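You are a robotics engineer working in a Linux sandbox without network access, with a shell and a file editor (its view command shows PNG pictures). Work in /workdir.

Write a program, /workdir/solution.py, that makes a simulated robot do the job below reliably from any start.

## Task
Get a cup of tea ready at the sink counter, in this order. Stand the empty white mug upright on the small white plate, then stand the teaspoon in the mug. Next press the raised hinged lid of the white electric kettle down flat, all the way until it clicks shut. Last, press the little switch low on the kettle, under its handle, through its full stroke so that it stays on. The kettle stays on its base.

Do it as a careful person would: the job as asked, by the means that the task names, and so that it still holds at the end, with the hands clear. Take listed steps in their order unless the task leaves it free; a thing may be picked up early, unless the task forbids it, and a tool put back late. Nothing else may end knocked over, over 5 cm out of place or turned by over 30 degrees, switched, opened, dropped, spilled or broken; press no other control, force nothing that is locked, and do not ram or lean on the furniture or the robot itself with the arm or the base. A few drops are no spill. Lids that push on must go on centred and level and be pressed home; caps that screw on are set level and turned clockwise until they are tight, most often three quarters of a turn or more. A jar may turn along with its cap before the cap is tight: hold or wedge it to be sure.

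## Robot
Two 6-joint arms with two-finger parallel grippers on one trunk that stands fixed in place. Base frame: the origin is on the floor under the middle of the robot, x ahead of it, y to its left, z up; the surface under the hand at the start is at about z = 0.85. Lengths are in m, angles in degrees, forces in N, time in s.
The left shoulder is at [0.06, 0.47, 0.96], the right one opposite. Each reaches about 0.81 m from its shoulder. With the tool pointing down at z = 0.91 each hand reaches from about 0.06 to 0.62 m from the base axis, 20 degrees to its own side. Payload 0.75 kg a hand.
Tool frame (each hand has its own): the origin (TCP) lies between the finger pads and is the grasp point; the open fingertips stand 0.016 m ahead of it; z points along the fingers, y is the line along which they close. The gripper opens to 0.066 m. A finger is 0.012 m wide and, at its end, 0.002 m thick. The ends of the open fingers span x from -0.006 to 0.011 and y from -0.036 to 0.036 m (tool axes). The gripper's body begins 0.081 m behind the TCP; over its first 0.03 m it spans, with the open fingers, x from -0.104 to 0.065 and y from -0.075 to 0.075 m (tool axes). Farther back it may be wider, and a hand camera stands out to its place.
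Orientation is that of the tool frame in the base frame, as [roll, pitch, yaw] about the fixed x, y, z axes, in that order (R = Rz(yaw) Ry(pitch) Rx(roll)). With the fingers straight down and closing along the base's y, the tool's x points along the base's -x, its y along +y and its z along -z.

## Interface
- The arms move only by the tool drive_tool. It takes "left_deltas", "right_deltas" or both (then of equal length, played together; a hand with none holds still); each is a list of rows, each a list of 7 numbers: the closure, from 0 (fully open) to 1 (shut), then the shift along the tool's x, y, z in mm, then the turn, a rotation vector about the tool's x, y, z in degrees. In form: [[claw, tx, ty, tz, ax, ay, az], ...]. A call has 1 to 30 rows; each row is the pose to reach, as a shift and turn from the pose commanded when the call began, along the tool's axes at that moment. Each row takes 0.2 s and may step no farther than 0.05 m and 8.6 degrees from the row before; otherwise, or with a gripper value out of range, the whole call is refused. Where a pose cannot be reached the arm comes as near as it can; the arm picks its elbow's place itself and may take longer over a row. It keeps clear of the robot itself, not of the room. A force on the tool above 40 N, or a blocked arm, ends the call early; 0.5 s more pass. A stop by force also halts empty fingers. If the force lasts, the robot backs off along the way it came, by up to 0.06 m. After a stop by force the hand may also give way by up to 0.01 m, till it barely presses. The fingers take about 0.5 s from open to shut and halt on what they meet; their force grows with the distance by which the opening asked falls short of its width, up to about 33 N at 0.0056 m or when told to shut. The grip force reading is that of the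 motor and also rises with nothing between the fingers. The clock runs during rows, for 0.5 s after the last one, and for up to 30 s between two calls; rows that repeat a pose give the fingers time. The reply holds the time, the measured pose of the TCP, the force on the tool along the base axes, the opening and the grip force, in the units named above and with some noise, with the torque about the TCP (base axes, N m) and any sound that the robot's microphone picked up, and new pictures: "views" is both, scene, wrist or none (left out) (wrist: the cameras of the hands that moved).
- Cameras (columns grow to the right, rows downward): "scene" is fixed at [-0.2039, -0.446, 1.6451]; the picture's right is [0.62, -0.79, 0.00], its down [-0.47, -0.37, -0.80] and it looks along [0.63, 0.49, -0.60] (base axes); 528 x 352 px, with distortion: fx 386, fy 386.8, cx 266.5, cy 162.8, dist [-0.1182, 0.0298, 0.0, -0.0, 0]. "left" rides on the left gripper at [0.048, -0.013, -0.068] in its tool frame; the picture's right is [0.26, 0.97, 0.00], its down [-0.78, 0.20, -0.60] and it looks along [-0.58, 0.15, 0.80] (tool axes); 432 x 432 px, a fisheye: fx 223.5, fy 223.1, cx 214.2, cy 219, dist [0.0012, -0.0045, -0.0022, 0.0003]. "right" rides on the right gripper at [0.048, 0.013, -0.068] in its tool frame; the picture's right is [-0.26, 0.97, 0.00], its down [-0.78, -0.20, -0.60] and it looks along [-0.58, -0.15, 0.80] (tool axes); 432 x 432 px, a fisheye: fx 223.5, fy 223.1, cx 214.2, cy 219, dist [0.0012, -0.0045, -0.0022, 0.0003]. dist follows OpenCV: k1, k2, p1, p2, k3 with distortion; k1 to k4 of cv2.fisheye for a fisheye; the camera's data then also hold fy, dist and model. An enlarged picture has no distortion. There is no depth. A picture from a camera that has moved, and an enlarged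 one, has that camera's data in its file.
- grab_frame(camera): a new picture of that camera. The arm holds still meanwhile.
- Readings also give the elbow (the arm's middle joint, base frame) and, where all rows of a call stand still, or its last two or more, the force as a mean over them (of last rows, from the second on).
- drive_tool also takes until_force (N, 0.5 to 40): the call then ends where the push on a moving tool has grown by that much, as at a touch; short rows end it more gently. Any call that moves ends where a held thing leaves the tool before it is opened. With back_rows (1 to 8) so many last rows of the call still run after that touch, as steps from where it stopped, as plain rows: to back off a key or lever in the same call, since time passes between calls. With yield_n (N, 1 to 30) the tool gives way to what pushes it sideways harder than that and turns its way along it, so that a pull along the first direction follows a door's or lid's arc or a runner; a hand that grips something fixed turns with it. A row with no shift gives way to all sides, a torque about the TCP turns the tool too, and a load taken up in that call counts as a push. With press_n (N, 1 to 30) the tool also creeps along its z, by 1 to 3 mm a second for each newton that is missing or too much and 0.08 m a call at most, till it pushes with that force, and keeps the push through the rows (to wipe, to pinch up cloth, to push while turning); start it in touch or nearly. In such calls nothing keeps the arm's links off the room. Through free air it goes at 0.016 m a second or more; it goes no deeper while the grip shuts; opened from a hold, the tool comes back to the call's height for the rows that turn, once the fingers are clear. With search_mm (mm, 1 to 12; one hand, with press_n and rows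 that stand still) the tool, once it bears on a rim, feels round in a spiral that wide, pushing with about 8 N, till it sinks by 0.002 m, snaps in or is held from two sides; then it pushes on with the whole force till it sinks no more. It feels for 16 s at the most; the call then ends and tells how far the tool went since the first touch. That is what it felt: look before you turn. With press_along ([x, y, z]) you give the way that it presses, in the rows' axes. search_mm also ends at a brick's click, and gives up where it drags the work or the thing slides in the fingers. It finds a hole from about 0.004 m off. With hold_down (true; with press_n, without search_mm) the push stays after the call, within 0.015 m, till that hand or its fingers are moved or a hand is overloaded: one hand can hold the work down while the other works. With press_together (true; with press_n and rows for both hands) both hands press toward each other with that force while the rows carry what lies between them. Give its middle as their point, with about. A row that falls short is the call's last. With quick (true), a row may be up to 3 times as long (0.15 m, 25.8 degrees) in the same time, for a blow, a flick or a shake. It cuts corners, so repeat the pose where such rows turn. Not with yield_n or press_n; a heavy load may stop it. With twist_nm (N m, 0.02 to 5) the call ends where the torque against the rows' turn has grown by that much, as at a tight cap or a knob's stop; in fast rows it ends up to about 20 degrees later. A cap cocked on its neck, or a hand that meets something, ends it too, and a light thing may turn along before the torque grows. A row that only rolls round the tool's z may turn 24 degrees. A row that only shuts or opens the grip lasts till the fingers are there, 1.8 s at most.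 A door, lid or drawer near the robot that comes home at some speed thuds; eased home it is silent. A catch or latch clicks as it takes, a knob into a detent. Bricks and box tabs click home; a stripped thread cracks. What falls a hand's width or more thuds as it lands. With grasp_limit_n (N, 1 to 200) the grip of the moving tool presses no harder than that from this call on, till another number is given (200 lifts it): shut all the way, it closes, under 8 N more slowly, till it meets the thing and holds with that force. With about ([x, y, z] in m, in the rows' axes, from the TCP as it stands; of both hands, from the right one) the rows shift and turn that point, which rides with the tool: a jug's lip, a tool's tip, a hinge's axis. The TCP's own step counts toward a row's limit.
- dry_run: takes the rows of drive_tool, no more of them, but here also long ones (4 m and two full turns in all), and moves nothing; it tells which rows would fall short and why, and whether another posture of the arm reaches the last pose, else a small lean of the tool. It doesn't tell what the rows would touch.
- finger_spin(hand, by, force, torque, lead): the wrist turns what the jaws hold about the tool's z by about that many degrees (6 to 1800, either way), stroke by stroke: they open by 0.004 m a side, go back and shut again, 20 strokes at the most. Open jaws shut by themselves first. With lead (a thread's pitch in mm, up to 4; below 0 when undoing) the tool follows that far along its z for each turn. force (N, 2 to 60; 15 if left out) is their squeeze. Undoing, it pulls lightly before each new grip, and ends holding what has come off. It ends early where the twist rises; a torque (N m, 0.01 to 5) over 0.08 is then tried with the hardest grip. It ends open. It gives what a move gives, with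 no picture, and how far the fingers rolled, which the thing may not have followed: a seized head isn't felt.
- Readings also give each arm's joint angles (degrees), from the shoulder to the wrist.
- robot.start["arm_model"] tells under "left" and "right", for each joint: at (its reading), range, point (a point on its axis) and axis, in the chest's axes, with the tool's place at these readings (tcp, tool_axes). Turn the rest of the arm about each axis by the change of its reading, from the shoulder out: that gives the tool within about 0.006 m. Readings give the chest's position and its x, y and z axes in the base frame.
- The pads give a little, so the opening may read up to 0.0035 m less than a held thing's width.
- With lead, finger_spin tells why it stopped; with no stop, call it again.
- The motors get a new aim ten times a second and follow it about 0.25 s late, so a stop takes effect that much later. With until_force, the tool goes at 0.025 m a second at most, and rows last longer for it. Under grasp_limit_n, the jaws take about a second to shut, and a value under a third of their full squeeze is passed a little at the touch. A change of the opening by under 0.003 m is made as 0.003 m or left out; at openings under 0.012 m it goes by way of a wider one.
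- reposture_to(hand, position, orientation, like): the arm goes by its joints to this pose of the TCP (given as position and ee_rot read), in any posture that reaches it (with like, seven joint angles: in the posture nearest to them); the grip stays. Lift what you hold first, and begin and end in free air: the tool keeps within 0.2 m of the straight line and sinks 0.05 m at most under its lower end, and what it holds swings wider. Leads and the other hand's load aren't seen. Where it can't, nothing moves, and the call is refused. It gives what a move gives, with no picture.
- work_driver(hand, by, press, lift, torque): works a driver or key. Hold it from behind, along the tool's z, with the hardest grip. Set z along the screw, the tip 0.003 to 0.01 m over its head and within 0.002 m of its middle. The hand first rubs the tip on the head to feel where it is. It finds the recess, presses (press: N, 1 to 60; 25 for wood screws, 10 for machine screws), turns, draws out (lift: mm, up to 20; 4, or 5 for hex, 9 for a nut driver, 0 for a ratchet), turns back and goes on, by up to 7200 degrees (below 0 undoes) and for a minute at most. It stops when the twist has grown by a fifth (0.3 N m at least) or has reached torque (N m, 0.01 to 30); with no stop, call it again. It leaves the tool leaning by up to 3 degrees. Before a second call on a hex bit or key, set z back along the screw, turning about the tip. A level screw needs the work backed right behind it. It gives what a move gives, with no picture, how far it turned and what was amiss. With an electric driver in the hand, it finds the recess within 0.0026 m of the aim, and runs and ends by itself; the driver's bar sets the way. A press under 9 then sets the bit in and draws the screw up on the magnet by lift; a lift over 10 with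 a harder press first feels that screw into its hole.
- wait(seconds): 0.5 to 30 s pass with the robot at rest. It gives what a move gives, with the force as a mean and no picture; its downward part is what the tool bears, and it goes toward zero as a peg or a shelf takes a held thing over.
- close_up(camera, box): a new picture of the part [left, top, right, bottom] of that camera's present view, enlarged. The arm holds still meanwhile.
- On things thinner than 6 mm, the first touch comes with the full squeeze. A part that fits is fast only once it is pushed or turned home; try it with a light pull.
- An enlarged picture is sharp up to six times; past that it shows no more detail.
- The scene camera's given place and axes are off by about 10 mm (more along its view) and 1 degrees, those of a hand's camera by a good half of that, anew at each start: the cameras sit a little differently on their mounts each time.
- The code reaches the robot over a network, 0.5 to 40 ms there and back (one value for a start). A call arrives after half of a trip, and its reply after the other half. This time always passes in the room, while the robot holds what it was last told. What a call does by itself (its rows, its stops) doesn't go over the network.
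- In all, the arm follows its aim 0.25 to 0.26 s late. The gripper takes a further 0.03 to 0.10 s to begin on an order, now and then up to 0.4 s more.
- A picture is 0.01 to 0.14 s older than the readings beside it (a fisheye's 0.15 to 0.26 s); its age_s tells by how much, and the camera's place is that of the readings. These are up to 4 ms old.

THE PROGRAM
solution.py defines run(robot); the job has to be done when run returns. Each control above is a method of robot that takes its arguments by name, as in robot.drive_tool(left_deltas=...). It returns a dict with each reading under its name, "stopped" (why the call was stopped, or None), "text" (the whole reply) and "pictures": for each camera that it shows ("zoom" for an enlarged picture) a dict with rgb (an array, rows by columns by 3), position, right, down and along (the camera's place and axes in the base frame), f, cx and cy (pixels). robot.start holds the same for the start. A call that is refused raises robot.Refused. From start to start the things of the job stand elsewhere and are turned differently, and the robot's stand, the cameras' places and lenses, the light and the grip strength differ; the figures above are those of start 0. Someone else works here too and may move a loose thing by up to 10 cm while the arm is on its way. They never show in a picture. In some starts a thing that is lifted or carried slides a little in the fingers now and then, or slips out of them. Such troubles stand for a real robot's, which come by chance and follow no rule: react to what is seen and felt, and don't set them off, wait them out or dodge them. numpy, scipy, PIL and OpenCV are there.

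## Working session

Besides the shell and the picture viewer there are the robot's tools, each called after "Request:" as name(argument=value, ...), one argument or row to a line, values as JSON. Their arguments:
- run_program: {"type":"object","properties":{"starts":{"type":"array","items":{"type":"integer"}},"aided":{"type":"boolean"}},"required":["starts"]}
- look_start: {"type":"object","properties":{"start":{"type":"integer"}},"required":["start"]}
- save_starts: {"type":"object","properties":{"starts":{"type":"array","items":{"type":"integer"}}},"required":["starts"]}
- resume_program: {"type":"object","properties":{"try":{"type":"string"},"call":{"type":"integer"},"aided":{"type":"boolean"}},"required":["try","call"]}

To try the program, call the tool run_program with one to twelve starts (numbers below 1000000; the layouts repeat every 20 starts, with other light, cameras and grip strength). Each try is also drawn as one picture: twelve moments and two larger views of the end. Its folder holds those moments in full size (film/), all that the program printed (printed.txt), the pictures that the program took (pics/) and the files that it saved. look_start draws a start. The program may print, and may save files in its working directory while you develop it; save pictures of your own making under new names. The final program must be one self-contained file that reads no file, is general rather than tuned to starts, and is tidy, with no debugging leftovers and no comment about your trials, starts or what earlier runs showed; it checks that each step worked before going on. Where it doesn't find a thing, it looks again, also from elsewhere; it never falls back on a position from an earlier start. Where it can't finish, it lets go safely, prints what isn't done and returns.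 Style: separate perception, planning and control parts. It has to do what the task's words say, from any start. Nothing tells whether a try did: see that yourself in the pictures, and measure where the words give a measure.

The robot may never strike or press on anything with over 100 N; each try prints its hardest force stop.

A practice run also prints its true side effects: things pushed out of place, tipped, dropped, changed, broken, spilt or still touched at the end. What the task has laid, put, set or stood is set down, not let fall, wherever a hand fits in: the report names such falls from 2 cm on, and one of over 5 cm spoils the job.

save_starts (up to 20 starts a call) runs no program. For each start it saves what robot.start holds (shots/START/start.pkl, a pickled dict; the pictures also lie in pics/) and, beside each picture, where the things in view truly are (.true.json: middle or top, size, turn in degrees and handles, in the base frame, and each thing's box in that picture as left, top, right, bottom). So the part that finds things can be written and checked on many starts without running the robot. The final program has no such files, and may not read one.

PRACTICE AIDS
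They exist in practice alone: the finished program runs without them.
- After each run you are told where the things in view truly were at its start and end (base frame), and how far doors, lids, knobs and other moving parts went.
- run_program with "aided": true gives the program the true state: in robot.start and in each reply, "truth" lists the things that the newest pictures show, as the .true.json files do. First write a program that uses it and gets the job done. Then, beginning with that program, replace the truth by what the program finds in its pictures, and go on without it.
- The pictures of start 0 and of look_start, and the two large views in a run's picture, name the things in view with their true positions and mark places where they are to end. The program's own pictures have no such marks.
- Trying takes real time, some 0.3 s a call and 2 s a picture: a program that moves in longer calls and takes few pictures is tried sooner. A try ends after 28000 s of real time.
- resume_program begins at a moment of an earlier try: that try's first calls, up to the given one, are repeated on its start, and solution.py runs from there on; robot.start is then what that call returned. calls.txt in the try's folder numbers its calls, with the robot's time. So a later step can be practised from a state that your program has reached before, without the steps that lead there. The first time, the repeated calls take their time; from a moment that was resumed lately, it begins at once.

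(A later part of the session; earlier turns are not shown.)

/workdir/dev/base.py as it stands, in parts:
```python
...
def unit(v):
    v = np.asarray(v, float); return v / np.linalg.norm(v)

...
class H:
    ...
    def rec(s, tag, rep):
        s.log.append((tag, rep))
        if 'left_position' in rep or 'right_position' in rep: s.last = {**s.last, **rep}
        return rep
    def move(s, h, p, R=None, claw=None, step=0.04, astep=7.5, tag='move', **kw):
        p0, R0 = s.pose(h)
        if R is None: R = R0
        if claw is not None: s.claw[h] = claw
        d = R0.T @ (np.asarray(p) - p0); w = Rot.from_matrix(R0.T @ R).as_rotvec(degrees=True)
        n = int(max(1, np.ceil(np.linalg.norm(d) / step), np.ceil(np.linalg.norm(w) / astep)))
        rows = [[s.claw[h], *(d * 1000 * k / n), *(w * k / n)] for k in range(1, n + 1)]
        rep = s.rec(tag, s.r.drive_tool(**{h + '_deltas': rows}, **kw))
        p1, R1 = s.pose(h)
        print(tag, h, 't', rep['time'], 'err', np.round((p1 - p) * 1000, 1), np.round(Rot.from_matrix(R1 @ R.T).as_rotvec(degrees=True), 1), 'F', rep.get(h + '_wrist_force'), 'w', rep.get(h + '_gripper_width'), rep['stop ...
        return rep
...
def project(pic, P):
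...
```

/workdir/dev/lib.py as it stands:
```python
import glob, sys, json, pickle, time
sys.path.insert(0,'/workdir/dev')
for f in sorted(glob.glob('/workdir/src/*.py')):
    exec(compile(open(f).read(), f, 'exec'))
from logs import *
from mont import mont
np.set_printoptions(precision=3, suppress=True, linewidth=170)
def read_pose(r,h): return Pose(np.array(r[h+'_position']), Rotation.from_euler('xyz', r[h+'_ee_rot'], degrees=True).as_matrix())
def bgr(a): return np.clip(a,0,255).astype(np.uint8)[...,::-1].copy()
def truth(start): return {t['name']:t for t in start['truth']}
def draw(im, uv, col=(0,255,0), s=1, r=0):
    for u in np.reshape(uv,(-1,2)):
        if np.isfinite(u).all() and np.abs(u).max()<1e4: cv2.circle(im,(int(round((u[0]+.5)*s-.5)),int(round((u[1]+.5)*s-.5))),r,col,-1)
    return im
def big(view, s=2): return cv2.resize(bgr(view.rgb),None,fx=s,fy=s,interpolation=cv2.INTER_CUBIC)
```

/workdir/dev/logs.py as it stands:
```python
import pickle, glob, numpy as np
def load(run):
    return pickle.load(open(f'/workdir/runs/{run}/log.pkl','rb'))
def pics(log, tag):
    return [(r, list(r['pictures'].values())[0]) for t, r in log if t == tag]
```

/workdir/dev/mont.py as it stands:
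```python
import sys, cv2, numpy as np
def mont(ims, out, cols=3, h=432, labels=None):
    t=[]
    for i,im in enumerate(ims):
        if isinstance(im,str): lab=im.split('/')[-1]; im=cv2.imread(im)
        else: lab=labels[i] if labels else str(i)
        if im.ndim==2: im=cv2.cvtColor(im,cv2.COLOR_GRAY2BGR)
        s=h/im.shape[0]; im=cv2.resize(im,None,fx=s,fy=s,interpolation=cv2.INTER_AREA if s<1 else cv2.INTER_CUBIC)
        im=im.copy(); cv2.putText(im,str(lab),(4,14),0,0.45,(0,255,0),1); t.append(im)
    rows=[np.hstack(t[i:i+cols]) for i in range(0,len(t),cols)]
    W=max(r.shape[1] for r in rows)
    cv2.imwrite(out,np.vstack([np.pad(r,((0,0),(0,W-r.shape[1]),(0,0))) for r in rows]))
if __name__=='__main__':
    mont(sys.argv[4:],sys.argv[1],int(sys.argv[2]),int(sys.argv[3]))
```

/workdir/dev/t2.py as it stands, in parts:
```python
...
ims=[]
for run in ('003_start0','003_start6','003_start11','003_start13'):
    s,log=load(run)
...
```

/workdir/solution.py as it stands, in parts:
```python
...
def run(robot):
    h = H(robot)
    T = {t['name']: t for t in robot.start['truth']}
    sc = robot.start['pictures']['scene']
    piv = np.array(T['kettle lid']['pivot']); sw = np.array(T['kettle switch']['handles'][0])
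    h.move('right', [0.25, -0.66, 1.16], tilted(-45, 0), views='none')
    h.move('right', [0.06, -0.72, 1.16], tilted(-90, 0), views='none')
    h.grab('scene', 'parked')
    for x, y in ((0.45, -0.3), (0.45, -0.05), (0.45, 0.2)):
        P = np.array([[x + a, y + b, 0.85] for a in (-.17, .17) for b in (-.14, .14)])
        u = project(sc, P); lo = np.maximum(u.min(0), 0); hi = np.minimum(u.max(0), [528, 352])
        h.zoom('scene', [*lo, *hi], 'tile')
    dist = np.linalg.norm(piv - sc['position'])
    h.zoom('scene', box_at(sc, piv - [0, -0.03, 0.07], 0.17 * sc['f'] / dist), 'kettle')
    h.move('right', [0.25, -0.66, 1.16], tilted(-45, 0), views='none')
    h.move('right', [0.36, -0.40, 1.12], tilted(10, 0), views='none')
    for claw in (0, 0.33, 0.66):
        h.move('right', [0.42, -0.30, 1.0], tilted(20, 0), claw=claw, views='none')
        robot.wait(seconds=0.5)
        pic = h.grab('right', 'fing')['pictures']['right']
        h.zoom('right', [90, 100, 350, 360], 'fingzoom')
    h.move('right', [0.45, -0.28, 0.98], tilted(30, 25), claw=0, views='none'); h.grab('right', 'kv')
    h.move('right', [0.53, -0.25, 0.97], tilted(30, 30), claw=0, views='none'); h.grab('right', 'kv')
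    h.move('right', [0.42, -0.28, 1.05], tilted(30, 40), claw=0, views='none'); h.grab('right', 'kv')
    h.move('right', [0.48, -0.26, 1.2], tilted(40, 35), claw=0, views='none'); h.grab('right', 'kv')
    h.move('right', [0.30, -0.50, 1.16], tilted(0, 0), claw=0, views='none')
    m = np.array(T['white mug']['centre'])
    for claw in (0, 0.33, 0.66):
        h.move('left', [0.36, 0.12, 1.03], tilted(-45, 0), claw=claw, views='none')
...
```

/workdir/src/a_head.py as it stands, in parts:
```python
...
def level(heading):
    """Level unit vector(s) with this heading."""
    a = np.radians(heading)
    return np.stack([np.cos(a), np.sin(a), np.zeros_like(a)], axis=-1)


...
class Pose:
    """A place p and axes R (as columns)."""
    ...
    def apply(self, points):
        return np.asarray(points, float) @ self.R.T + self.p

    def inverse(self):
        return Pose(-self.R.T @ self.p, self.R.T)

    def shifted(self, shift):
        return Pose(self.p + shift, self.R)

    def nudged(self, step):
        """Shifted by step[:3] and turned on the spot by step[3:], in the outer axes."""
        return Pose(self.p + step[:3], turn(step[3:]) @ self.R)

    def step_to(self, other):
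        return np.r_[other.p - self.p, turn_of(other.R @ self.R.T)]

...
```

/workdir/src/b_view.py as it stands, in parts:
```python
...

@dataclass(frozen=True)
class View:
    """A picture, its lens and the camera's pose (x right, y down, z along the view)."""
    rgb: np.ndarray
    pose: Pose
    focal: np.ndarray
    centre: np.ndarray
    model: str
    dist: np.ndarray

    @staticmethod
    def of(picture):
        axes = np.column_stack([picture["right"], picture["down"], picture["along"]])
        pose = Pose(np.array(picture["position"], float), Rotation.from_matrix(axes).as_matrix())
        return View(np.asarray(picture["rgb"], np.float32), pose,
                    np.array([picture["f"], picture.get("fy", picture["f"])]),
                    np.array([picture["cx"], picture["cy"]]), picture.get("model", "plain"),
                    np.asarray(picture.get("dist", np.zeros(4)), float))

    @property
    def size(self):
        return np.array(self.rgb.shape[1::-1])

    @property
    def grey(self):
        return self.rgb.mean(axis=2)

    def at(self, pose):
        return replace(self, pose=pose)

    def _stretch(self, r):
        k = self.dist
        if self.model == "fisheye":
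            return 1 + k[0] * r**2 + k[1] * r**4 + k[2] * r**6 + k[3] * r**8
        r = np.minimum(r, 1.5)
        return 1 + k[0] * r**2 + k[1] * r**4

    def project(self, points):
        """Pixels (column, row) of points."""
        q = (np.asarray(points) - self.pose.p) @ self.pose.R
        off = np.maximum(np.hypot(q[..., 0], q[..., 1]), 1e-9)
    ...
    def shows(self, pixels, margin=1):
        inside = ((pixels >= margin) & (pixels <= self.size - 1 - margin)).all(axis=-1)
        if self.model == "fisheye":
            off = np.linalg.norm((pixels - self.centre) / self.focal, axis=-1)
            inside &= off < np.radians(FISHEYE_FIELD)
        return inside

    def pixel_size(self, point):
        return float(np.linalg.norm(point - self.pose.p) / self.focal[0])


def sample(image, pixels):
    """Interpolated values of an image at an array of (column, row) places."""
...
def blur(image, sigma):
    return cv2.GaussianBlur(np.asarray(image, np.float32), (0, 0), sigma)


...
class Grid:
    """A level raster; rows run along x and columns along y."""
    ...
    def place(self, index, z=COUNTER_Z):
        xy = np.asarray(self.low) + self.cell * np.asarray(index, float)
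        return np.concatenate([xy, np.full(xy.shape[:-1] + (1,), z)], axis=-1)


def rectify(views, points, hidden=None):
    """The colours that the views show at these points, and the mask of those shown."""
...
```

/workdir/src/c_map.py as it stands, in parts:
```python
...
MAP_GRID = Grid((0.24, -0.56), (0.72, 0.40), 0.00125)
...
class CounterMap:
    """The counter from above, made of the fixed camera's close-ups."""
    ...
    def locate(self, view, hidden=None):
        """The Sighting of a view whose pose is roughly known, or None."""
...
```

View /workdir/view/a.png

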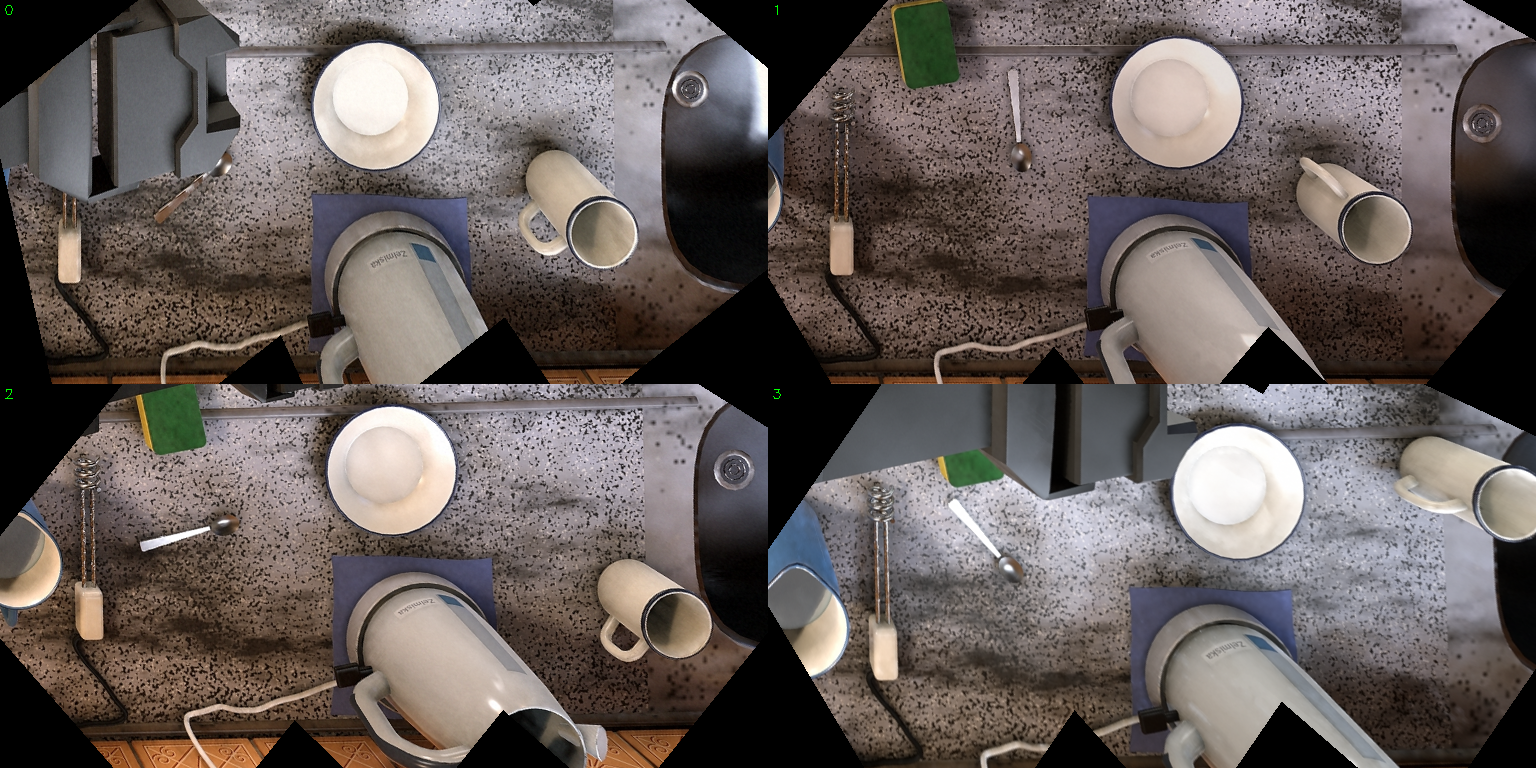

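```bash
cd /workdir
cat > dev/t3.py <<'EOF'
from lib import *
def edge_points(view, pts, normals_hint, reach):
    pass
def model(par, w):
    xa,xb,th,a,b,c,zt=par
    out=[]
    for sg in (1,-1):
        y=sg*w/2
        A=np.array([xa,y,zt]);B=np.array([xb,y,zt]);C=np.array([xb,y+sg*th,zt])
        t=np.linspace(0.002,0.035,18)[:,None]
        out.append((A+t*[-a,0,-1],[-a,0,-1],[0.005,sg*0.005,0]))
        t=np.linspace(0.002,0.022,16)[:,None]
        out.append((C+t*[b,sg*c,-1],[b,sg*c,-1],[-0.005,0,0]))
        t=np.linspace(.2,.8,5)[:,None]
        out.append((A+t*(B-A),[1,0,0],[0,sg*0.002,-0.005]))
    P=np.vstack([o[0] for o in out]); T=np.vstack([np.tile(o[1],(len(o[0]),1)) for o in out]); I=np.vstack([np.tile(o[2],(len(o[0]),1)) for o in out])
    return P,T,I
data=[]
for run in ('003_start0','003_start6','003_start11','003_start13'):
    s,log=load(run); last=s; grp={}
    for tag,r in log:
        if 'left_position' in r: last=r
        if tag=='fing': h=list(r['pictures'])[0]
        if tag=='fingzoom':
            v=View.of(r['pictures']['zoom']); grp.setdefault(h,[]).append((v,last[h+'_gripper_width']))
    for h,g in grp.items():
        sg=1 if h=='right' else -1
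        R=np.column_stack([[-0.2555*sg,0.9668,0],[-0.776,-0.205*sg,-0.596],[-0.5762,-0.1523*sg,0.803]])
        data.append((Pose(np.array([0.048,0.013*sg,-0.068]),Rotation.from_matrix(R).as_matrix()),[g[0],g[1]]))
def normals(v,P,T,I):
    u=v.project(P); t=unit(v.project(P+1e-4*T)-u); n=np.stack([-t[:,1],t[:,0]],1)
    n*=-np.sign(((v.project(P+0.05*I)-u)*n).sum(1))[:,None]
    return u,n
par=np.array([-0.006,0.006,0.002,0.0,0.3,0.4,0.016])
steps=[]
import itertools
for nom,g in data:
    best=None
    gs=[blur(np.log(v.grey+15),2.0) for v,w in g]
    rng=np.arange(-0.012,0.0121,0.0015)
    for d in itertools.product(rng,rng,rng):
        sc=0
        for (v,w),gi in zip(g[:1],gs):
            u,n=normals(v.at(nom.shifted(np.array(d))),*model(par,w))
            sc+=np.clip(sample(gi,u+4*n)-sample(gi,u-4*n),-.5,.5).mean()
        if best is None or sc>best[0]: best=(sc,d)
    steps.append(np.r_[best[1],0,0,0]); print(best)
steps=np.array(steps)
for it,reach in enumerate((12,8,5,4,3,3)):
    obs=[]
    for (nom,g),st in zip(data,steps):
        o=[]
        for v,w in g:
            u,n=normals(v.at(nom.nudged(st)),*model(par,w)); k=np.arange(-reach-1,reach+1.1,.5)
            pr=sample(blur(v.grey,0.8),u[:,None]+k[None,:,None]*n[:,None]); lg=np.log(pr+15); gr=(lg[:,2:]-lg[:,:-2]); j=gr.argmax(1)
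            # half-way crossing in linear grey
            g2=pr[:,2:]-pr[:,:-2]; j=np.array([max(0,jj-3)+g2[i,max(0,jj-3):jj+4].argmax() for i,jj in enumerate(j)])
            o.append((u+k[1:-1][j][:,None]*n,n,gr.max(1)>0.1))
        obs.append(o)
    def res(x):
        p=np.r_[x[:6],0.016]; S=x[6:].reshape(-1,6); out=[]
        for (nom,g),st,o in zip(data,S,obs):
            for (v,w),(e,n,ok) in zip(g,o):
                out.append((((v.at(nom.nudged(st)).project(model(p,w)[0])-e)*n).sum(1))[ok]/0.7)
            out.append(np.r_[st[:3]/0.004,st[3:]/0.4])
        out.append([(p[0]+p[1])/0.0001])
        return np.concatenate(out)
    sol=least_squares(res,np.r_[par[:6],steps.ravel()],loss='soft_l1',x_scale='jac')
    par=np.r_[sol.x[:6],0.016]; steps=sol.x[6:].reshape(-1,6)
    print(np.round(par,5).tolist(),np.median(np.abs(sol.fun)))
print(steps*[1000,1000,1000,1,1,1]); print((steps*[1000,1000,1000,1,1,1]).mean(0))
ims=[]
for (nom,g),st in list(zip(data,steps))[:3]:
    for v,w in g: ims.append(draw(bgr(v.rgb),v.at(nom.nudged(st)).project(model(par,w)[0]),r=1)[60:360])
mont(ims,'/workdir/view/a.png',3,300)
EOF
cd dev; python3 t3.py
```

```text
(np.float32(0.40614623), (np.float64(-0.001500000000000003), np.float64(0.0014999999999999961), np.float64(-3.469446951953614e-18)))
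(np.float32(0.37127367), (np.float64(-0.0030000000000000027), np.float64(-0.006000000000000002), np.float64(0.004499999999999994)))
(np.float32(0.41994134), (np.float64(-0.006000000000000002), np.float64(-0.001500000000000003), np.float64(0.007499999999999996)))
(np.float32(0.27914137), (np.float64(0.005999999999999995), np.float64(0.008999999999999994), np.float64(-0.012)))
(np.float32(0.4152939), (np.float64(-0.0075000000000000015), np.float64(0.0014999999999999961), np.float64(-0.0030000000000000027)))
(np.float32(0.38004395), (np.float64(-0.0030000000000000027), np.float64(-0.0030000000000000027), np.float64(0.005999999999999995)))
(np.float32(0.39838174), (np.float64(-3.469446951953614e-18), np.float64(-0.0030000000000000027), np.float64(-0.004500000000000002)))
(np.float32(0.35034466), (np.float64(-0.001500000000000003), np.float64(-0.001500000000000003), np.float64(-0.001500000000000003)))
[-0.0053, 0.0053, 0.00075, 0.13584, 0.26437, 0.17244, 0.016] 0.9310137186237835
[-0.00498, 0.00498, 0.00114, 0.16872, 0.25999, 0.23452, 0.016] 0.6811740178825093
[-0.00493, 0.00494, 0.00147, 0.16801, 0.2653, 0.23628, 0.016] 0.6579062020343845
[-0.00497, 0.00497, 0.00121, 0.16915, 0.25519, 0.27112, 0.016] 0.6870616085405428
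[-0.00498, 0.00498, 0.00137, 0.16521, 0.2543, 0.26925, 0.016] 0.684615007806261
[-0.00501, 0.00501, 0.00119, 0.1643, 0.25295, 0.27924, 0.016] 0.6887456161830755
[[ -3.507  -3.313   0.965  -2.268  -0.419  -1.196]
 [ -4.843  -2.228   2.543   2.16    0.047   0.983]
 [ -8.361  -5.081   7.566  -2.074  -0.504  -0.983]
 [  3.773   9.744 -18.521   3.685  -0.19   -0.119]
 [ -9.48   -2.453  -5.328  -1.818  -0.122  -1.026]
 [ -4.397   0.344   1.683   2.133   0.368   0.689]
 [ -2.71   -5.294  -2.738  -0.611  -0.03   -0.634]
 [ -2.964   2.09   -2.232   1.118   0.402   0.875]]
[-4.061 -0.774 -2.008  0.291 -0.056 -0.176]
```

View /workdir/view/a.png

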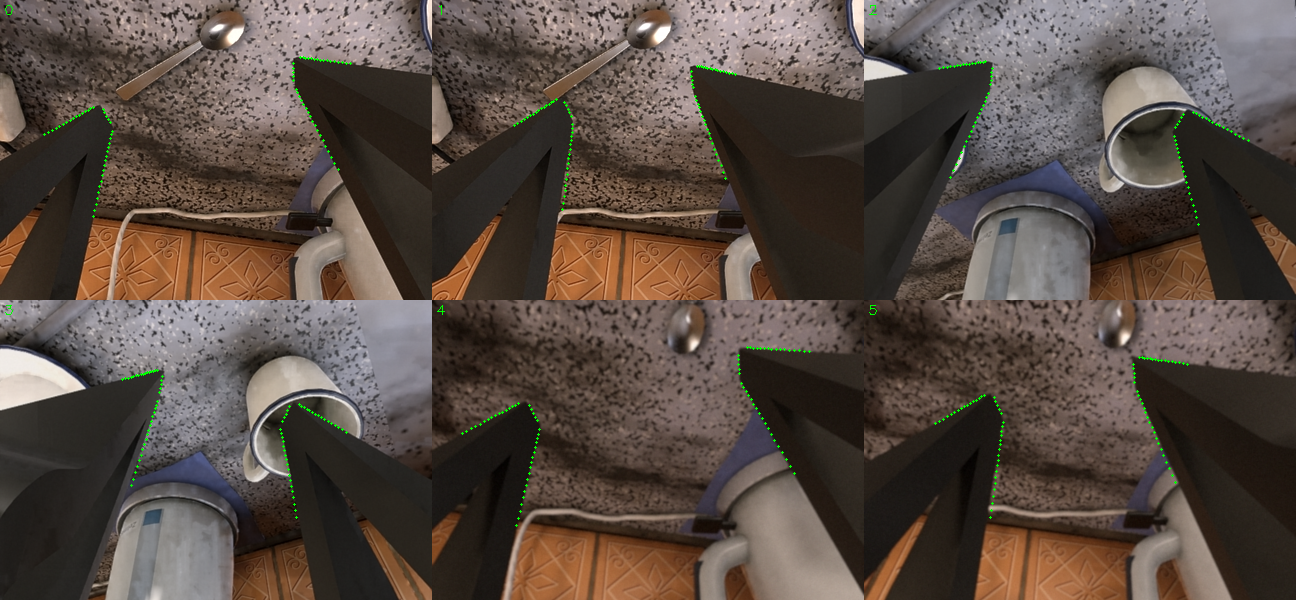

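```bash
cd /workdir; cat > dev/t3.py <<'EOF'
from lib import *
import itertools
from scipy.sparse import lil_matrix
def model(par, w):
    xa,xb,th,a,b,c,d,e,zt=par
    out=[]
    for sg in (1,-1):
        y=sg*(w/2+e)
        A=np.array([xa,y,zt]);B=np.array([xb,y,zt]);C=np.array([xb,y+sg*th,zt])
        t=np.linspace(0.002,0.045,22)[:,None]
        out.append((A+t*[-a,sg*d,-1],[-a,sg*d,-1],[0.005,sg*0.005,0]))
        t=np.linspace(0.002,0.024,16)[:,None]
        out.append((C+t*[b,sg*c,-1],[b,sg*c,-1],[-0.005,0,0]))
        t=np.linspace(.2,.8,5)[:,None]
        out.append((A+t*(B-A),[1,0,0],[0,sg*0.002,-0.005]))
    P=np.vstack([o[0] for o in out]); T=np.vstack([np.tile(o[1],(len(o[0]),1)) for o in out]); I=np.vstack([np.tile(o[2],(len(o[0]),1)) for o in out])
    return P,T,I
def nomi(h):
    sg=1 if h=='right' else -1
    R=np.column_stack([[-0.2555*sg,0.9668,0],[-0.776,-0.205*sg,-0.596],[-0.5762,-0.1523*sg,0.803]])
    return Pose(np.array([0.048,0.013*sg,-0.068]),Rotation.from_matrix(R).as_matrix())
data=[]
for run in ('003_start0','003_start6','003_start11','003_start13'):
    s,log=load(run); last=s; grp={}
    for tag,r in log:
        if 'left_position' in r: last=r
        if tag=='fing': h=list(r['pictures'])[0]
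        if tag=='fingzoom':
            v=View.of(r['pictures']['zoom']); grp.setdefault(h,[]).append((v,last[h+'_gripper_width']))
    for h,g in grp.items():
        data.append((nomi(h),[g[0],g[1]]))
for i in range(20):
    d=pickle.load(open(f'/workdir/shots/{i}/start.pkl','rb'))
    if i not in (0,6,11,13): data.append((nomi('right'),[(View.of(d['pictures']['right']),0.066)]))
def normals(v,P,T,I):
    u=v.project(P); t=unit(v.project(P+1e-4*T)-u); n=np.stack([-t[:,1],t[:,0]],1)
    n*=-np.sign(((v.project(P+0.05*I)-u)*n).sum(1))[:,None]
    return u,n
par=np.array([-0.002,0.008,0.0015,0.12,0.26,0.28,0.02,0,0.016])
steps=[]
for nom,g in data:
    best=None
    gs=[blur(np.log(v.grey+15),1.5) for v,w in g]
    rng=np.arange(-0.012,0.0121,0.0015)
    nn=[normals(v.at(nom),*model(par,w))[1] for v,w in g]; D=np.array(list(itertools.product(rng,rng,rng)))
    sc=-(D**2).sum(1)*100
    for (v,w),gi,n in zip(g,gs,nn):
        u=v.at(nom).project(model(par,w)[0][None]-D[:,None]); k=3*v.focal[0]/250
        sc=sc+np.clip(sample(gi,u+k*n)-sample(gi,u-k*n),-.5,.5).mean(1)/len(g)
    steps.append(np.r_[D[sc.argmax()],0,0,0])
steps=np.array(steps); NP=8
for it,reach in enumerate((8,6,5,4,3,3,2,2)):
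    obs=[]
    for (nom,g),st in zip(data,steps):
        o=[]
        for v,w in g:
            u,n=normals(v.at(nom.nudged(st)),*model(par,w)); k=np.arange(-reach-1,reach+1.1,.25)
            pr=sample(blur(v.grey,0.8),u[:,None]+k[None,:,None]*n[:,None]); lg=np.log(pr+15); gr=(lg[:,4:]-lg[:,:-4]); j=gr.argmax(1)
            g2=pr[:,4:]-pr[:,:-4]; j=np.array([max(0,jj-6)+g2[i,max(0,jj-6):jj+7].argmax() for i,jj in enumerate(j)])
            o.append((u+k[2:-2][j][:,None]*n,n,gr.max(1)>0.1))
        obs.append(o)
    def res(x,parts=False):
        p=np.r_[x[:NP],0.016]; S=x[NP:].reshape(-1,6); out=[]
        for (nom,g),st,o in zip(data,S,obs):
            q=[]
            for (v,w),(e,n,ok) in zip(g,o):
                q.append((((v.at(nom.nudged(st)).project(model(p,w)[0])-e)*n).sum(1))[ok]/0.6)
            out.append(np.concatenate(q+[np.r_[st[:3]/0.004,st[3:]/0.4]]))
        return out if parts else np.concatenate(out)
    x0=np.r_[par[:NP],steps.ravel()]; L=[len(q) for q in res(x0,True)]; J=lil_matrix((sum(L),len(x0))); J[:,:NP]=1; c=0
    for i,l in enumerate(L): J[c:c+l,NP+6*i:NP+6*i+6]=1; c+=l
    sol=least_squares(res,x0,loss='soft_l1',x_scale='jac',jac_sparsity=J,max_nfev=25)
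    par=np.r_[sol.x[:NP],0.016]; steps=sol.x[NP:].reshape(-1,6)
    print(np.round(par,5).tolist(),np.median(np.abs(sol.fun)))
print((steps*[1000,1000,1000,1,1,1])[:8]); print((steps*[1000,1000,1000,1,1,1]).mean(0),(steps*[1000,1000,1000,1,1,1]).std(0))
nom,g=data[0]; v,w=g[0]
for k in (0,1,4):
  for j in (0,1):
    nom,g=data[k]; v,w=g[j]; e,n,ok=obs[k][j]
    print(np.round((((v.at(nom.nudged(steps[k])).project(model(par,w)[0])-e)*n).sum(1))[::2],1))
EOF
cd dev; time python3 t3.py
```

```text
[-0.00037, 0.00935, 0.00198, 0.30557, 0.22095, 0.38277, 0.07931, -8e-05, 0.016] 0.4300967146080159
[0.00025, 0.01006, 0.00204, 0.35262, 0.20617, 0.42347, 0.09552, -7e-05, 0.016] 0.39489221535174646
[0.00045, 0.01026, 0.00222, 0.35621, 0.20612, 0.41921, 0.09745, -3e-05, 0.016] 0.3975977806644234
[0.00072, 0.0105, 0.00226, 0.35913, 0.2053, 0.42204, 0.09922, -8e-05, 0.016] 0.3929795583846221
[0.00069, 0.0105, 0.0022, 0.3565, 0.20503, 0.42012, 0.09745, -1e-05, 0.016] 0.38801825266892603
[0.00076, 0.01054, 0.00226, 0.35641, 0.20588, 0.41466, 0.0973, -3e-05, 0.016] 0.38374451538381915
[0.0008, 0.01062, 0.00219, 0.35895, 0.20232, 0.42422, 0.09852, -4e-05, 0.016] 0.3869365752988094
[0.00081, 0.01063, 0.00219, 0.35824, 0.20382, 0.42075, 0.09828, -3e-05, 0.016] 0.39113860865372374
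[[ 1.881  1.633  2.325  0.251 -0.46   0.013]
 [ 0.51  -7.274  4.227 -0.488 -0.108 -0.219]
 [-3.542 -1.969  7.986 -0.392  0.077 -0.213]
 [-4.888 -2.302  1.149 -0.617  0.148  0.388]
 [-4.029  1.478 -4.525  0.197 -0.176 -0.296]
 [ 1.054 -4.081  3.028 -0.215  0.293 -0.296]
 [ 3.736 -2.436 -1.974  0.781 -0.529 -0.005]
 [ 2.968 -0.827 -1.582 -0.308  0.262  0.216]]
[-0.134  0.096 -0.56  -0.099 -0.006 -0.026] [3.536 4.289 5.848 0.344 0.257 0.364]
[-0.2 -0.2  0.3 -0.  -0.5  0.2 -0.  -0.1  0.2 -0.1 -0.1 -0.  -0.   0.   0.  -0.2  0.3  0.1  0.4  0.3  0.  -0.5  0.1 -0.2  0.3 -0.2  0.3  0.2 -0.  -0.  -0.1  0.2 -0.4
 -0.1 -0.6  0.2 -0.  -0.5  1.3  0.1  0.1  0.   0.3]
[ 0.   0.3  0.2 -0.3 -0.  -0.  -0.  -2.5 -0.1  2.4 -0.1  0.2 -0.  -0.3  0.3 -0.2  0.1 -0.2  0.1 -0.8  0.3  0.5 -0.5  0.   0.3  0.3 -0.3  0.2 -0.8 -0.   0.4  0.2  0.4
 -0.8 -0.   0.5 -0.   0.3  0.3 -0.4  0.1  0.2  0. ]
[ 0.2  0.5 -0.3 -0.  -0.5  0.2  2.5 -0.3 -0.  -0.3  0.2  0.3  0.  -0.7 -0.2  0.1 -0.2  0.1  0.1 -0.  -0.  -0.   0.3 -1.5  0.8 -2.5  1.   0.2  0.7 -0.5 -0.  -0.  -0.
  0.2 -1.8  0.  -0.2  0.3  0.   0.   2.5  0.   0. ]
[-2.5  0.2 -0.  -0.3  0.5 -0.  -2.  -2.5 -2.5 -0.   0.5  0.3  1.5 -2.5  0.3  0.   0.1 -0.2 -0.2 -2.3 -0.   0.2 -0.   0.2  0.5  0.2  0.2 -2.5  2.5 -2.5 -1.   0.7  2.5
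  0.3  0.   0.3  0.5  0.   0.  -0.2 -2.5  0.2 -0. ]
[-0.  -0.  -2.  -0.  -0.   0.  -0.2  0.  -0.2  0.1  0.1  0.3  0.1  0.1  0.1  0.  -1.  -2.  -0.   0.2 -0.   0.5 -0.3  0.2 -0.3  0.3  0.3  0.5  0.6 -0.7  0.8  0.1  0.4
  2.3 -0.7 -0.2 -2.2 -2.2 -2.5 -0.3 -0.3 -0.3 -0. ]
[-0.  -0.5 -0.  -0.  -0.3 -0.   0.  -0.2  0.3  0.   0.  -0.4  0.1 -0.2  0.3  0.   0.5  1.   0.5 -0.3 -0.   0.2  0.2  0.5 -0.3 -0.3 -0.2 -0.2  0.3 -0.9 -0.4 -0.2  0.1
  0.1 -0.2  0.3  0.8  0.5 -0.3  0.5 -0.   0.2 -0. ]
real	0m16.030s
user	0m16.048s
sys	0m0.207s
```

```bash
cd /workdir
python3 - <<'EOF'
s=open('src/b_view.py').read()
s+='''@dataclass(frozen=True)
class Outline:
    """Points on a thing's edges, each with the edge's direction and a step into the thing."""
    points: np.ndarray
    along: np.ndarray
    inward: np.ndarray

    @staticmethod
    def line(start, end, inward, count):
        share = (np.arange(count)[:, None] + 0.5) / count
        along = np.subtract(end, start)
        return Outline(start + share * along, np.tile(unit(along), (count, 1)),
                       np.tile(unit(inward), (count, 1)))

    @staticmethod
    def join(parts):
        return Outline(*(np.vstack([getattr(part, name) for part in parts])
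                         for name in ("points", "along", "inward")))

    def placed(self, pose):
        return Outline(pose.apply(self.points), self.along @ pose.R.T, self.inward @ pose.R.T)

    def in_view(self, view):
        """The points' pixels and the edges' normals there, which point out of the thing."""
        pixels = view.project(self.points)
        tangent = unit(view.project(self.points + 1e-4 * self.along) - pixels + 1e-12)
        normal = np.stack([-tangent[:, 1], tangent[:, 0]], axis=1)
        into = ((view.project(self.points + 1e-4 * self.inward) - pixels) * normal).sum(axis=1)
        return pixels, normal * np.where(into > 0, -1, 1)[:, None]


def steepest_rise(image, pixels, normals, reach):
    """Where the image rises most steeply along each normal, and by how much over 2 px."""
    offsets = np.arange(-reach - 1, reach + 1.01, 0.25)
    profile = sample(image, pixels[:, None] + offsets[:, None] * normals[:, None])
    rise = profile[:, 8:] - profile[:, :-8]
    best = rise.argmax(axis=1)
    inner = (best > 0) & (best < rise.shape[1] - 1)
    return pixels + offsets[4:-4][best, None] * normals, rise.max(axis=1) * inner


'''
open('src/b_view.py','w').write(s)
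s=open('src/c_map.py').read()
s+='''def level_scene(scene_pose, given_pose, sightings, read_poses):
    """The fixed camera's pose that agrees best with the hands' sightings.

    scene_pose is the pose that the map was made with, given_pose the one the robot tells,
    and read_poses are the hand cameras' poses as the arms read them.
    """
    picks = [np.linspace(0, len(s.points) - 1, 80).astype(int) for s in sightings]
    local = [(s.points[k] - scene_pose.p) @ scene_pose.R for s, k in zip(sightings, picks)]

    def misfit(x):
        steps = x.reshape(-1, 6)
        scene = given_pose.nudged(steps[0])
        out = [steps[0, :3] / 0.010, steps[0, 3:] / 0.8]
        for sighting, pick, rays, read, step in zip(sightings, picks, local, read_poses, steps[1:]):
            rays = rays @ scene.R.T
            points = scene.p + rays * ((COUNTER_Z - scene.p[2]) / rays[:, 2:])
            pose = read.nudged(step)
            fingers = [0.0, 0.0, 0.085]
            out += [(sighting.view.at(pose).project(points) - sighting.pixels[pick]).ravel() / 0.3,
                    (pose.apply(fingers) - read.apply(fingers)) / 0.007, step[3:] / 4.0]
        return np.concatenate(out)

    start = [given_pose.step_to(scene_pose)]
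    start += [read.step_to(s.view.pose) for s, read in zip(sightings, read_poses)]
    best = least_squares(misfit, np.concatenate(start), loss="soft_l1", x_scale="jac").x
    return given_pose.nudged(best[:6])


'''
open('src/c_map.py','w').write(s)
EOF
cat > src/d_fingers.py <<'EOF'
# ======================================================================================
# Perception: the fingers in the hand's own camera
# ======================================================================================

FULL_OPENING = 0.066
FINGERTIP = np.array([0.0057, 0.0, 0.016])


def finger_edges(opening, side):
    """Corners (back inner, front inner, front outer) of a fingertip and its edges' runs."""
    y = side * opening / 2
    corners = np.array([[0.0008, y, 0.016], [0.0106, y, 0.016], [0.0106, y + side * 0.0022, 0.016]])
    runs = np.array([[-0.358, side * 0.098, -1], [0.204, side * 0.098, -1], [0.204, side * 0.42, -1]])
    return corners, runs


def finger_outline(opening):
    parts = []
    for side in (1, -1):
        (back, front, outer), runs = finger_edges(opening, side)
        parts += [Outline.line(back, back + 0.045 * runs[0], [1, side, 0], 24),
                  Outline.line(outer, outer + 0.025 * runs[2], [-1, 0, 0], 18),
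                  Outline.line(back, front, [0, 0.4 * side, -1], 5)]
    return Outline.join(parts)


def finger_mask(view, mount, opening, grow=4):
    """1 where the fingers cover the picture of a camera with this pose on the tool."""
    mask = np.zeros(view.rgb.shape[:2], np.uint8)
    depth = np.linspace(0, 1, 12)[:, None]
    for side in (1, -1):
        corners, runs = finger_edges(opening, side)
        knuckle = corners[2] + 0.027 * runs[2]
        rim = np.vstack([corners[0] + 0.085 * depth[::-1] * runs[0], corners,
                         corners[2] + 0.027 * depth * runs[2],
                         knuckle + depth * [0.020, side * 0.022, -0.012],
                         knuckle + [0.020, side * 0.022, -0.012] + depth * [-0.02, 0, -0.045]])
        cv2.fillPoly(mask, [view.at(mount).project(rim).round().astype(np.int32)], 1)
    return cv2.dilate(mask, np.ones((2 * grow + 1, 2 * grow + 1))).astype(np.float32)


def calibrate_mount(views, opening, given):
    """The hand camera's true pose on the tool, from the fingers' outline, or None."""
    outline = finger_outline(opening)
    grey = np.mean([view.grey for view in views], axis=0)
    view = views[0].at(given)
    _, normals = outline.in_view(view)
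    span = np.arange(-0.018, 0.0181, 0.0015)
    shifts = np.stack(np.meshgrid(span, span, span), axis=-1).reshape(-1, 3)
    pixels = view.project(outline.points - shifts[:, None])
    soft = blur(np.log(grey + 15), 1.2)
    contrast = sample(soft, pixels + 2.5 * normals) - sample(soft, pixels - 2.5 * normals)
    score = np.clip(contrast, -0.5, 0.5).mean(axis=1) - 50 * (shifts**2).sum(axis=1)
    step = np.r_[shifts[score.argmax()], 0, 0, 0]
    for reach in (5, 3, 2, 2):
        pixels, normals = outline.in_view(view.at(given.nudged(step)))
        edges, rise = steepest_rise(blur(grey, 0.7), pixels, normals, reach)

        def misfit(x):
            off = ((view.at(given.nudged(x)).project(outline.points) - edges) * normals).sum(axis=1)
            return np.r_[off[rise > 3] / 0.4, x[:3] / 0.006, x[3:] / 0.35]

        fit = least_squares(misfit, step, loss="cauchy", x_scale=[0.001] * 3 + [0.3] * 3)
        step = fit.x
    close = (np.abs(fit.fun[:-6]) < 2).sum()
    return given.nudged(step) if close > 0.5 * len(pixels) else None


EOF
cat > src/e_things.py <<'EOF'
# ======================================================================================
# Perception: mug and plate, by the edge between their white enamel and their dark rim
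# ======================================================================================

MUG_RADIUS, MUG_HEIGHT, MUG_FLOOR = 0.039, 0.078, 0.006
PLATE_RADIUS = 0.080


@dataclass(frozen=True)
class Rim:
    """The circle where a thing's white ends, and its height above the thing's foot."""
    radius: float
    height: float

    def outline(self, count=96):
        out = level(np.arange(count) * 360.0 / count)
        return Outline(self.radius * out, np.cross(UP, out), -out)


MUG_RIM = Rim(0.0345, 0.0770)
PLATE_RIM = Rim(0.0765, 0.0175)


def search_rim(views, rim, grid, foot_z=COUNTER_Z, hidden=None):
    """The pose of the upright rim that shows most clearly on the grid."""
    z = foot_z + rim.height
    colours, shown = rectify(views, grid.points(z), hidden)
    shown = cv2.erode(shown.astype(np.uint8), np.ones((7, 7)))
    dx, dy = np.gradient(blur(np.log(colours[..., :2].mean(axis=2) + 15), 0.0008 / grid.cell))
    edge = np.hypot(dx, dy)
    gain = shown * np.minimum(edge / (80 * grid.cell), 1) / np.maximum(edge, 1e-6)
    radius = rim.radius / grid.cell
    half = int(radius + 5)
    i, j = np.mgrid[-half:half + 1, -half:half + 1]
    r = np.maximum(np.hypot(i, j), 1e-6)
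    ring = np.exp(-0.5 * ((r - radius) * grid.cell / 0.0008)**2)
    ring /= ring.sum()
    score = -sum(cv2.filter2D(d * gain, -1, (ring * k / r).astype(np.float32),
                              borderType=cv2.BORDER_CONSTANT) for d, k in ((dx, i), (dy, j)))
    return Pose(grid.place(np.unravel_index(score.argmax(), score.shape), z), np.eye(3))


def fit_rim(view, rim, guess, slack, hidden=None, reach=0.003):
    """The rim's pose in one view, and the share of the rim that was seen.

    slack tells how far (x, y, z in m, then tilt in degrees) it may well lie off the guess.
    """
    outline = rim.outline()
    grey = blur(view.rgb[..., :2].mean(axis=2), 0.6)
    scale = np.r_[slack, slack[3]]
    size = view.pixel_size(guess.p)
    step = np.zeros(5)

    def pose_at(x):
        return guess.nudged(np.r_[x, 0])

    for width in (reach, reach / 2, reach / 3):
        pixels, normals = outline.placed(pose_at(step)).in_view(view)
        edges, drop = steepest_rise(-grey, pixels, normals, max(2.0, width / size))
        usable = view.shows(edges, 3) & (drop > 0.08 * (sample(grey, edges) + 15))
        if hidden is not None:
            usable &= sample(hidden, edges) < 0.5

        def misfit(x):
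            off = ((view.project(pose_at(x).apply(outline.points)) - edges) * normals).sum(axis=1)
            return np.r_[off[usable] * size / 0.0004, x / scale]

        step = least_squares(misfit, step, loss="cauchy", x_scale=[0.001] * 3 + [1] * 2).x
    close = np.abs(misfit(step)[:-5]) < max(2.0, 0.7 * size / 0.0004)
    return pose_at(step), close.sum() / len(pixels)


EOF
cat > dev/t4.py <<'EOF'
from lib import *
ims=[]
for run in ('003_start0','003_start6','003_start11','003_start13'):
    s,log=load(run); T=truth(s)
    tiles=[View.of(p) for r,p in pics(log,'tile')]; given=tiles[0].pose
    last=s; V={'left':[],'right':[]}; poses={}
    for tag,r in log:
        if 'left_position' in r: last=r
        if tag in('fing','kv','mv') :
            h=list(r['pictures'])[0]; v=View.of(r['pictures'][h])
            if last[h+'_gripper_width']>0.06: V[h].append(v); poses[id(v)]=read_pose(last,h)
    mounts={}
    for h in V:
        g=poses[id(V[h][0])].inverse()@V[h][0].pose
        for vs in ([V[h][0]],V[h]):
            m=calibrate_mount(vs,0.066,g); print(run,h,None if m is None else np.round((m.inverse().apply(FINGERTIP)-g.inverse().apply(FINGERTIP))*1000,1),end=' | ')
        mounts[h]=m; print()
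        if run in('003_start0',): ims.append(bgr(V[h][0].rgb*(1+finger_mask(V[h][0],m,0.066)[...,None]*np.array([0,1.,0]))))
    use=[('right',View.of(s['pictures']['right'])),('left',V['left'][0])]
    pose=given
    for it in range(2):
        M=CounterMap([t.at(pose) for t in tiles])
        S=[M.locate(v,finger_mask(v,mounts[h],0.066)) for h,v in use]
        print('  rms',[(len(x.points),round(np.std(x.view.project(x.points)-x.pixels),2)) for x in S])
        pose=level_scene(pose,given,S,[v.pose for h,v in use]); print('  scene',given.step_to(pose)*[1000,1000,1000,1,1,1])
    tl=[t.at(pose) for t in tiles]; M=CounterMap(tl)
    for name,rim,tr in (('mug',MUG_RIM,np.array(T['white mug']['centre'])-0.0193*level(T['white mug']['yaw'])),('plate',PLATE_RIM,np.array(T['small enamel plate']['centre']))):
        g=search_rim(tl,rim,MAP_GRID)
        for v in tl+[M.locate(v).view for v in V['left']]:
            p,sh=fit_rim(v,rim,g,[0.005,0.005,0.02,3])
            if sh>0.5: print('  ',name,v.model,np.round((p.p-[tr[0],tr[1],COUNTER_Z+rim.height])*1000,1),np.round(p.R[:2,2]*57,1),round(sh,2))
mont(ims,'/workdir/view/a.png',2,432)
EOF
cd dev; time python3 t4.py
```

```text
003_start0 left [5.8 5.2 0.2] | 003_start0 left [5.8 5.2 0.3] | 
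003_start0 right [-0.3  1.5  0.4] | 003_start0 right [-0.3  1.6  0.3] | 
  rms [(247, np.float64(0.18)), (402, np.float64(0.5))]
  scene [-2.976 -6.692  8.697  0.779  0.543 -0.469]
  rms [(233, np.float64(0.1)), (408, np.float64(0.13))]
  scene [-2.989 -6.971  8.702  0.776  0.535 -0.465]
   mug plain [-58.6 -54.7   3.5] [-2.2 -2.9] 0.59
   mug plain [-58.2 -54.7   3. ] [-2.3 -2.3] 0.59
   plate plain [-4.8 -1.9 11.9] [ 0. -0.] 0.83
   plate plain [-4.7 -1.8 11.8] [-0.  -0.1] 1.0
   plate fisheye [2.9 7.1 2.4] [ 0.3 -0.2] 0.73
   plate fisheye [2.4 6.  3.8] [ 0.2 -0. ] 1.0
003_start6 left [ 1.7 -2.5 -1.8] | 003_start6 left [ 1.7 -2.4 -1.9] | 
003_start6 right [ 0.9  2.9 -6.2] | 003_start6 right [ 0.9  3.1 -6.5] | 
  rms [(460, np.float64(0.14)), (405, np.float64(0.16))]
  scene [-4.349 -5.119  1.362 -0.115  0.203 -0.008]
  rms [(441, np.float64(0.13)), (390, np.float64(0.14))]
  scene [-3.854 -5.032  1.787 -0.135  0.257 -0.024]
   mug plain [-45.2 -55.8   8.7] [0.3 0.8] 0.52
   mug plain [-42.5 -51.6   2.4] [1.5 1.4] 0.54
   plate plain [-12.9  -9.1  28.5] [0.6 0. ] 0.91
   plate plain [-12.4  -8.9  27.9] [0.4 0. ] 1.0
   plate fisheye [-2.5 10.   4.1] [0.5 0.4] 0.56
   plate fisheye [-2.9  9.4  6.7] [0.5 0.1] 0.98
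003_start11 left [2.2 3.9 0.2] | 003_start11 left [2.2 3.9 0.2] | 
003_start11 right [-1.9 -7.2  5.1] | 003_start11 right [-2.  -7.1  5. ] | 
  rms [(238, np.float64(0.11)), (426, np.float64(0.15))]
  scene [  0.16   -4.744 -10.542  -0.04   -0.236  -1.271]
  rms [(245, np.float64(0.12)), (472, np.float64(0.14))]
  scene [  0.142  -5.004 -10.758  -0.039  -0.247  -1.264]
   mug plain [-66.1 -85.9  36.1] [1.7 2.8] 0.56
   plate plain [-18.1 -18.7  32.8] [-0.2 -0.3] 0.74
   plate plain [-20.2 -21.   37. ] [-0.  0.] 1.0
   plate fisheye [-4.8  4.8  5.9] [ 0.1 -0.1] 1.0
003_start13 left [-1.2  2.8  4.4] | 003_start13 left [-1.1  2.8  4.2] | 
003_start13 right [4.3 1.2 5.2] | 003_start13 right [4.3 1.2 5.1] | 
  rms [(262, np.float64(0.14)), (444, np.float64(0.52))]
  scene [ 3.452 -1.253 -9.474  0.307  0.927 -0.143]
  rms [(270, np.float64(0.11)), (424, np.float64(0.12))]
  scene [ 3.038 -1.307 -9.95   0.32   0.88  -0.129]
   plate plain [-15.7 -13.5  20.5] [-0. -0.] 1.0
   plate plain [-15.  -12.7  19.4] [-0.1 -0.1] 0.67
   plate fisheye [-5.5  7.6  7.3] [-0.   0.3] 0.74
   plate fisheye [-5.7  5.4  6.2] [ 0.5 -0. ] 0.7
real	0m27.949s
user	0m27.413s
sys	0m0.864s
```

View /workdir/view/a.png

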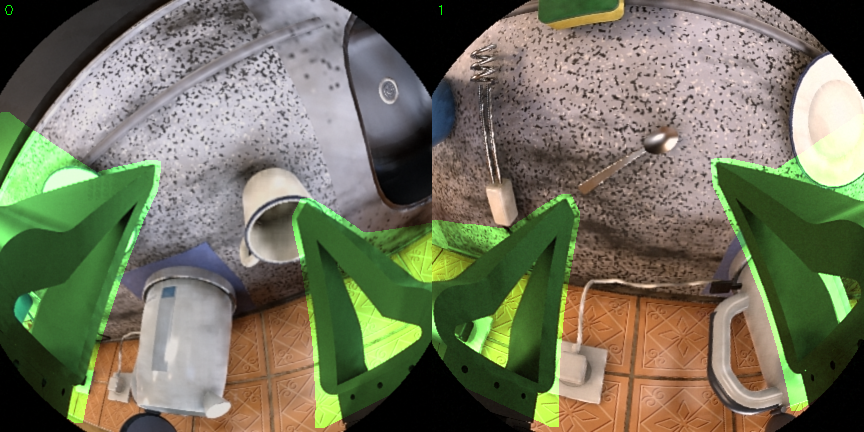

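```bash
cd /workdir; cat >> dev/lib.py <<'EOF'
def levelled(run):
    import os
    s,log=load(run); f=f'/workdir/runs/{run}/lev.pkl'
    tiles=[View.of(p) for r,p in pics(log,'tile')]; given=tiles[0].pose
    hv=[(tag,list(r['pictures'])[0],View.of(list(r['pictures'].values())[0])) for tag,r in log if tag in('fing','kv','mv')]
    if os.path.exists(f): p,R,H=pickle.load(open(f,'rb')); pose=Pose(p,R); H=[Pose(*x) for x in H]
    else:
        use=[View.of(s['pictures']['right']),hv[0][2],hv[7][2]]; pose=given
        for it in range(2):
            M=CounterMap([t.at(pose) for t in tiles]); pose=level_scene(pose,given,[M.locate(v) for v in use],[v.pose for v in use])
        M=CounterMap([t.at(pose) for t in tiles]); H=[M.locate(v).view.pose for _,_,v in hv]
        pickle.dump((pose.p,pose.R,[(x.p,x.R) for x in H]),open(f,'wb'))
    return s,log,pose,[t.at(pose) for t in tiles],[(a,b,v.at(x)) for (a,b,v),x in zip(hv,H)]
RUNS3=('003_start0','003_start6','003_start11','003_start13')
EOF
cat > dev/t5.py <<'EOF'
from lib import *
ims=[]
for run in RUNS3[:3]:
    s,log,pose,tl,hv=levelled(run); T=truth(s)
    c=np.array(T['white mug']['centre'])-0.0193*level(T['white mug']['yaw'])
    g=Grid((c[0]-.07,c[1]-.07),(c[0]+.07,c[1]+.07),0.0004)
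    ims.append(bgr(rectify(tl,g.points(0.927))[0]))
    if run==RUNS3[2]: c=np.array([0.462,0.131,0]); g=Grid((c[0]-.07,c[1]-.07),(c[0]+.07,c[1]+.07),0.0004)
    ims.append(bgr(rectify([hv[10][2]],g.points(0.927))[0]))
    c=np.array(T['small enamel plate']['centre'])
    g=Grid((c[0]-.1,c[1]-.1),(c[0]+.1,c[1]+.1),0.00057)
    ims.append(bgr(rectify(tl,g.points(0.868))[0]));ims.append(bgr(rectify([hv[11][2]],g.points(0.868))[0]))
mont(ims,'/workdir/view/a.png',4,350)
EOF
cd dev; time python3 t5.py
```

```text
real	0m34.879s
user	0m34.952s
sys	0m1.060s
```

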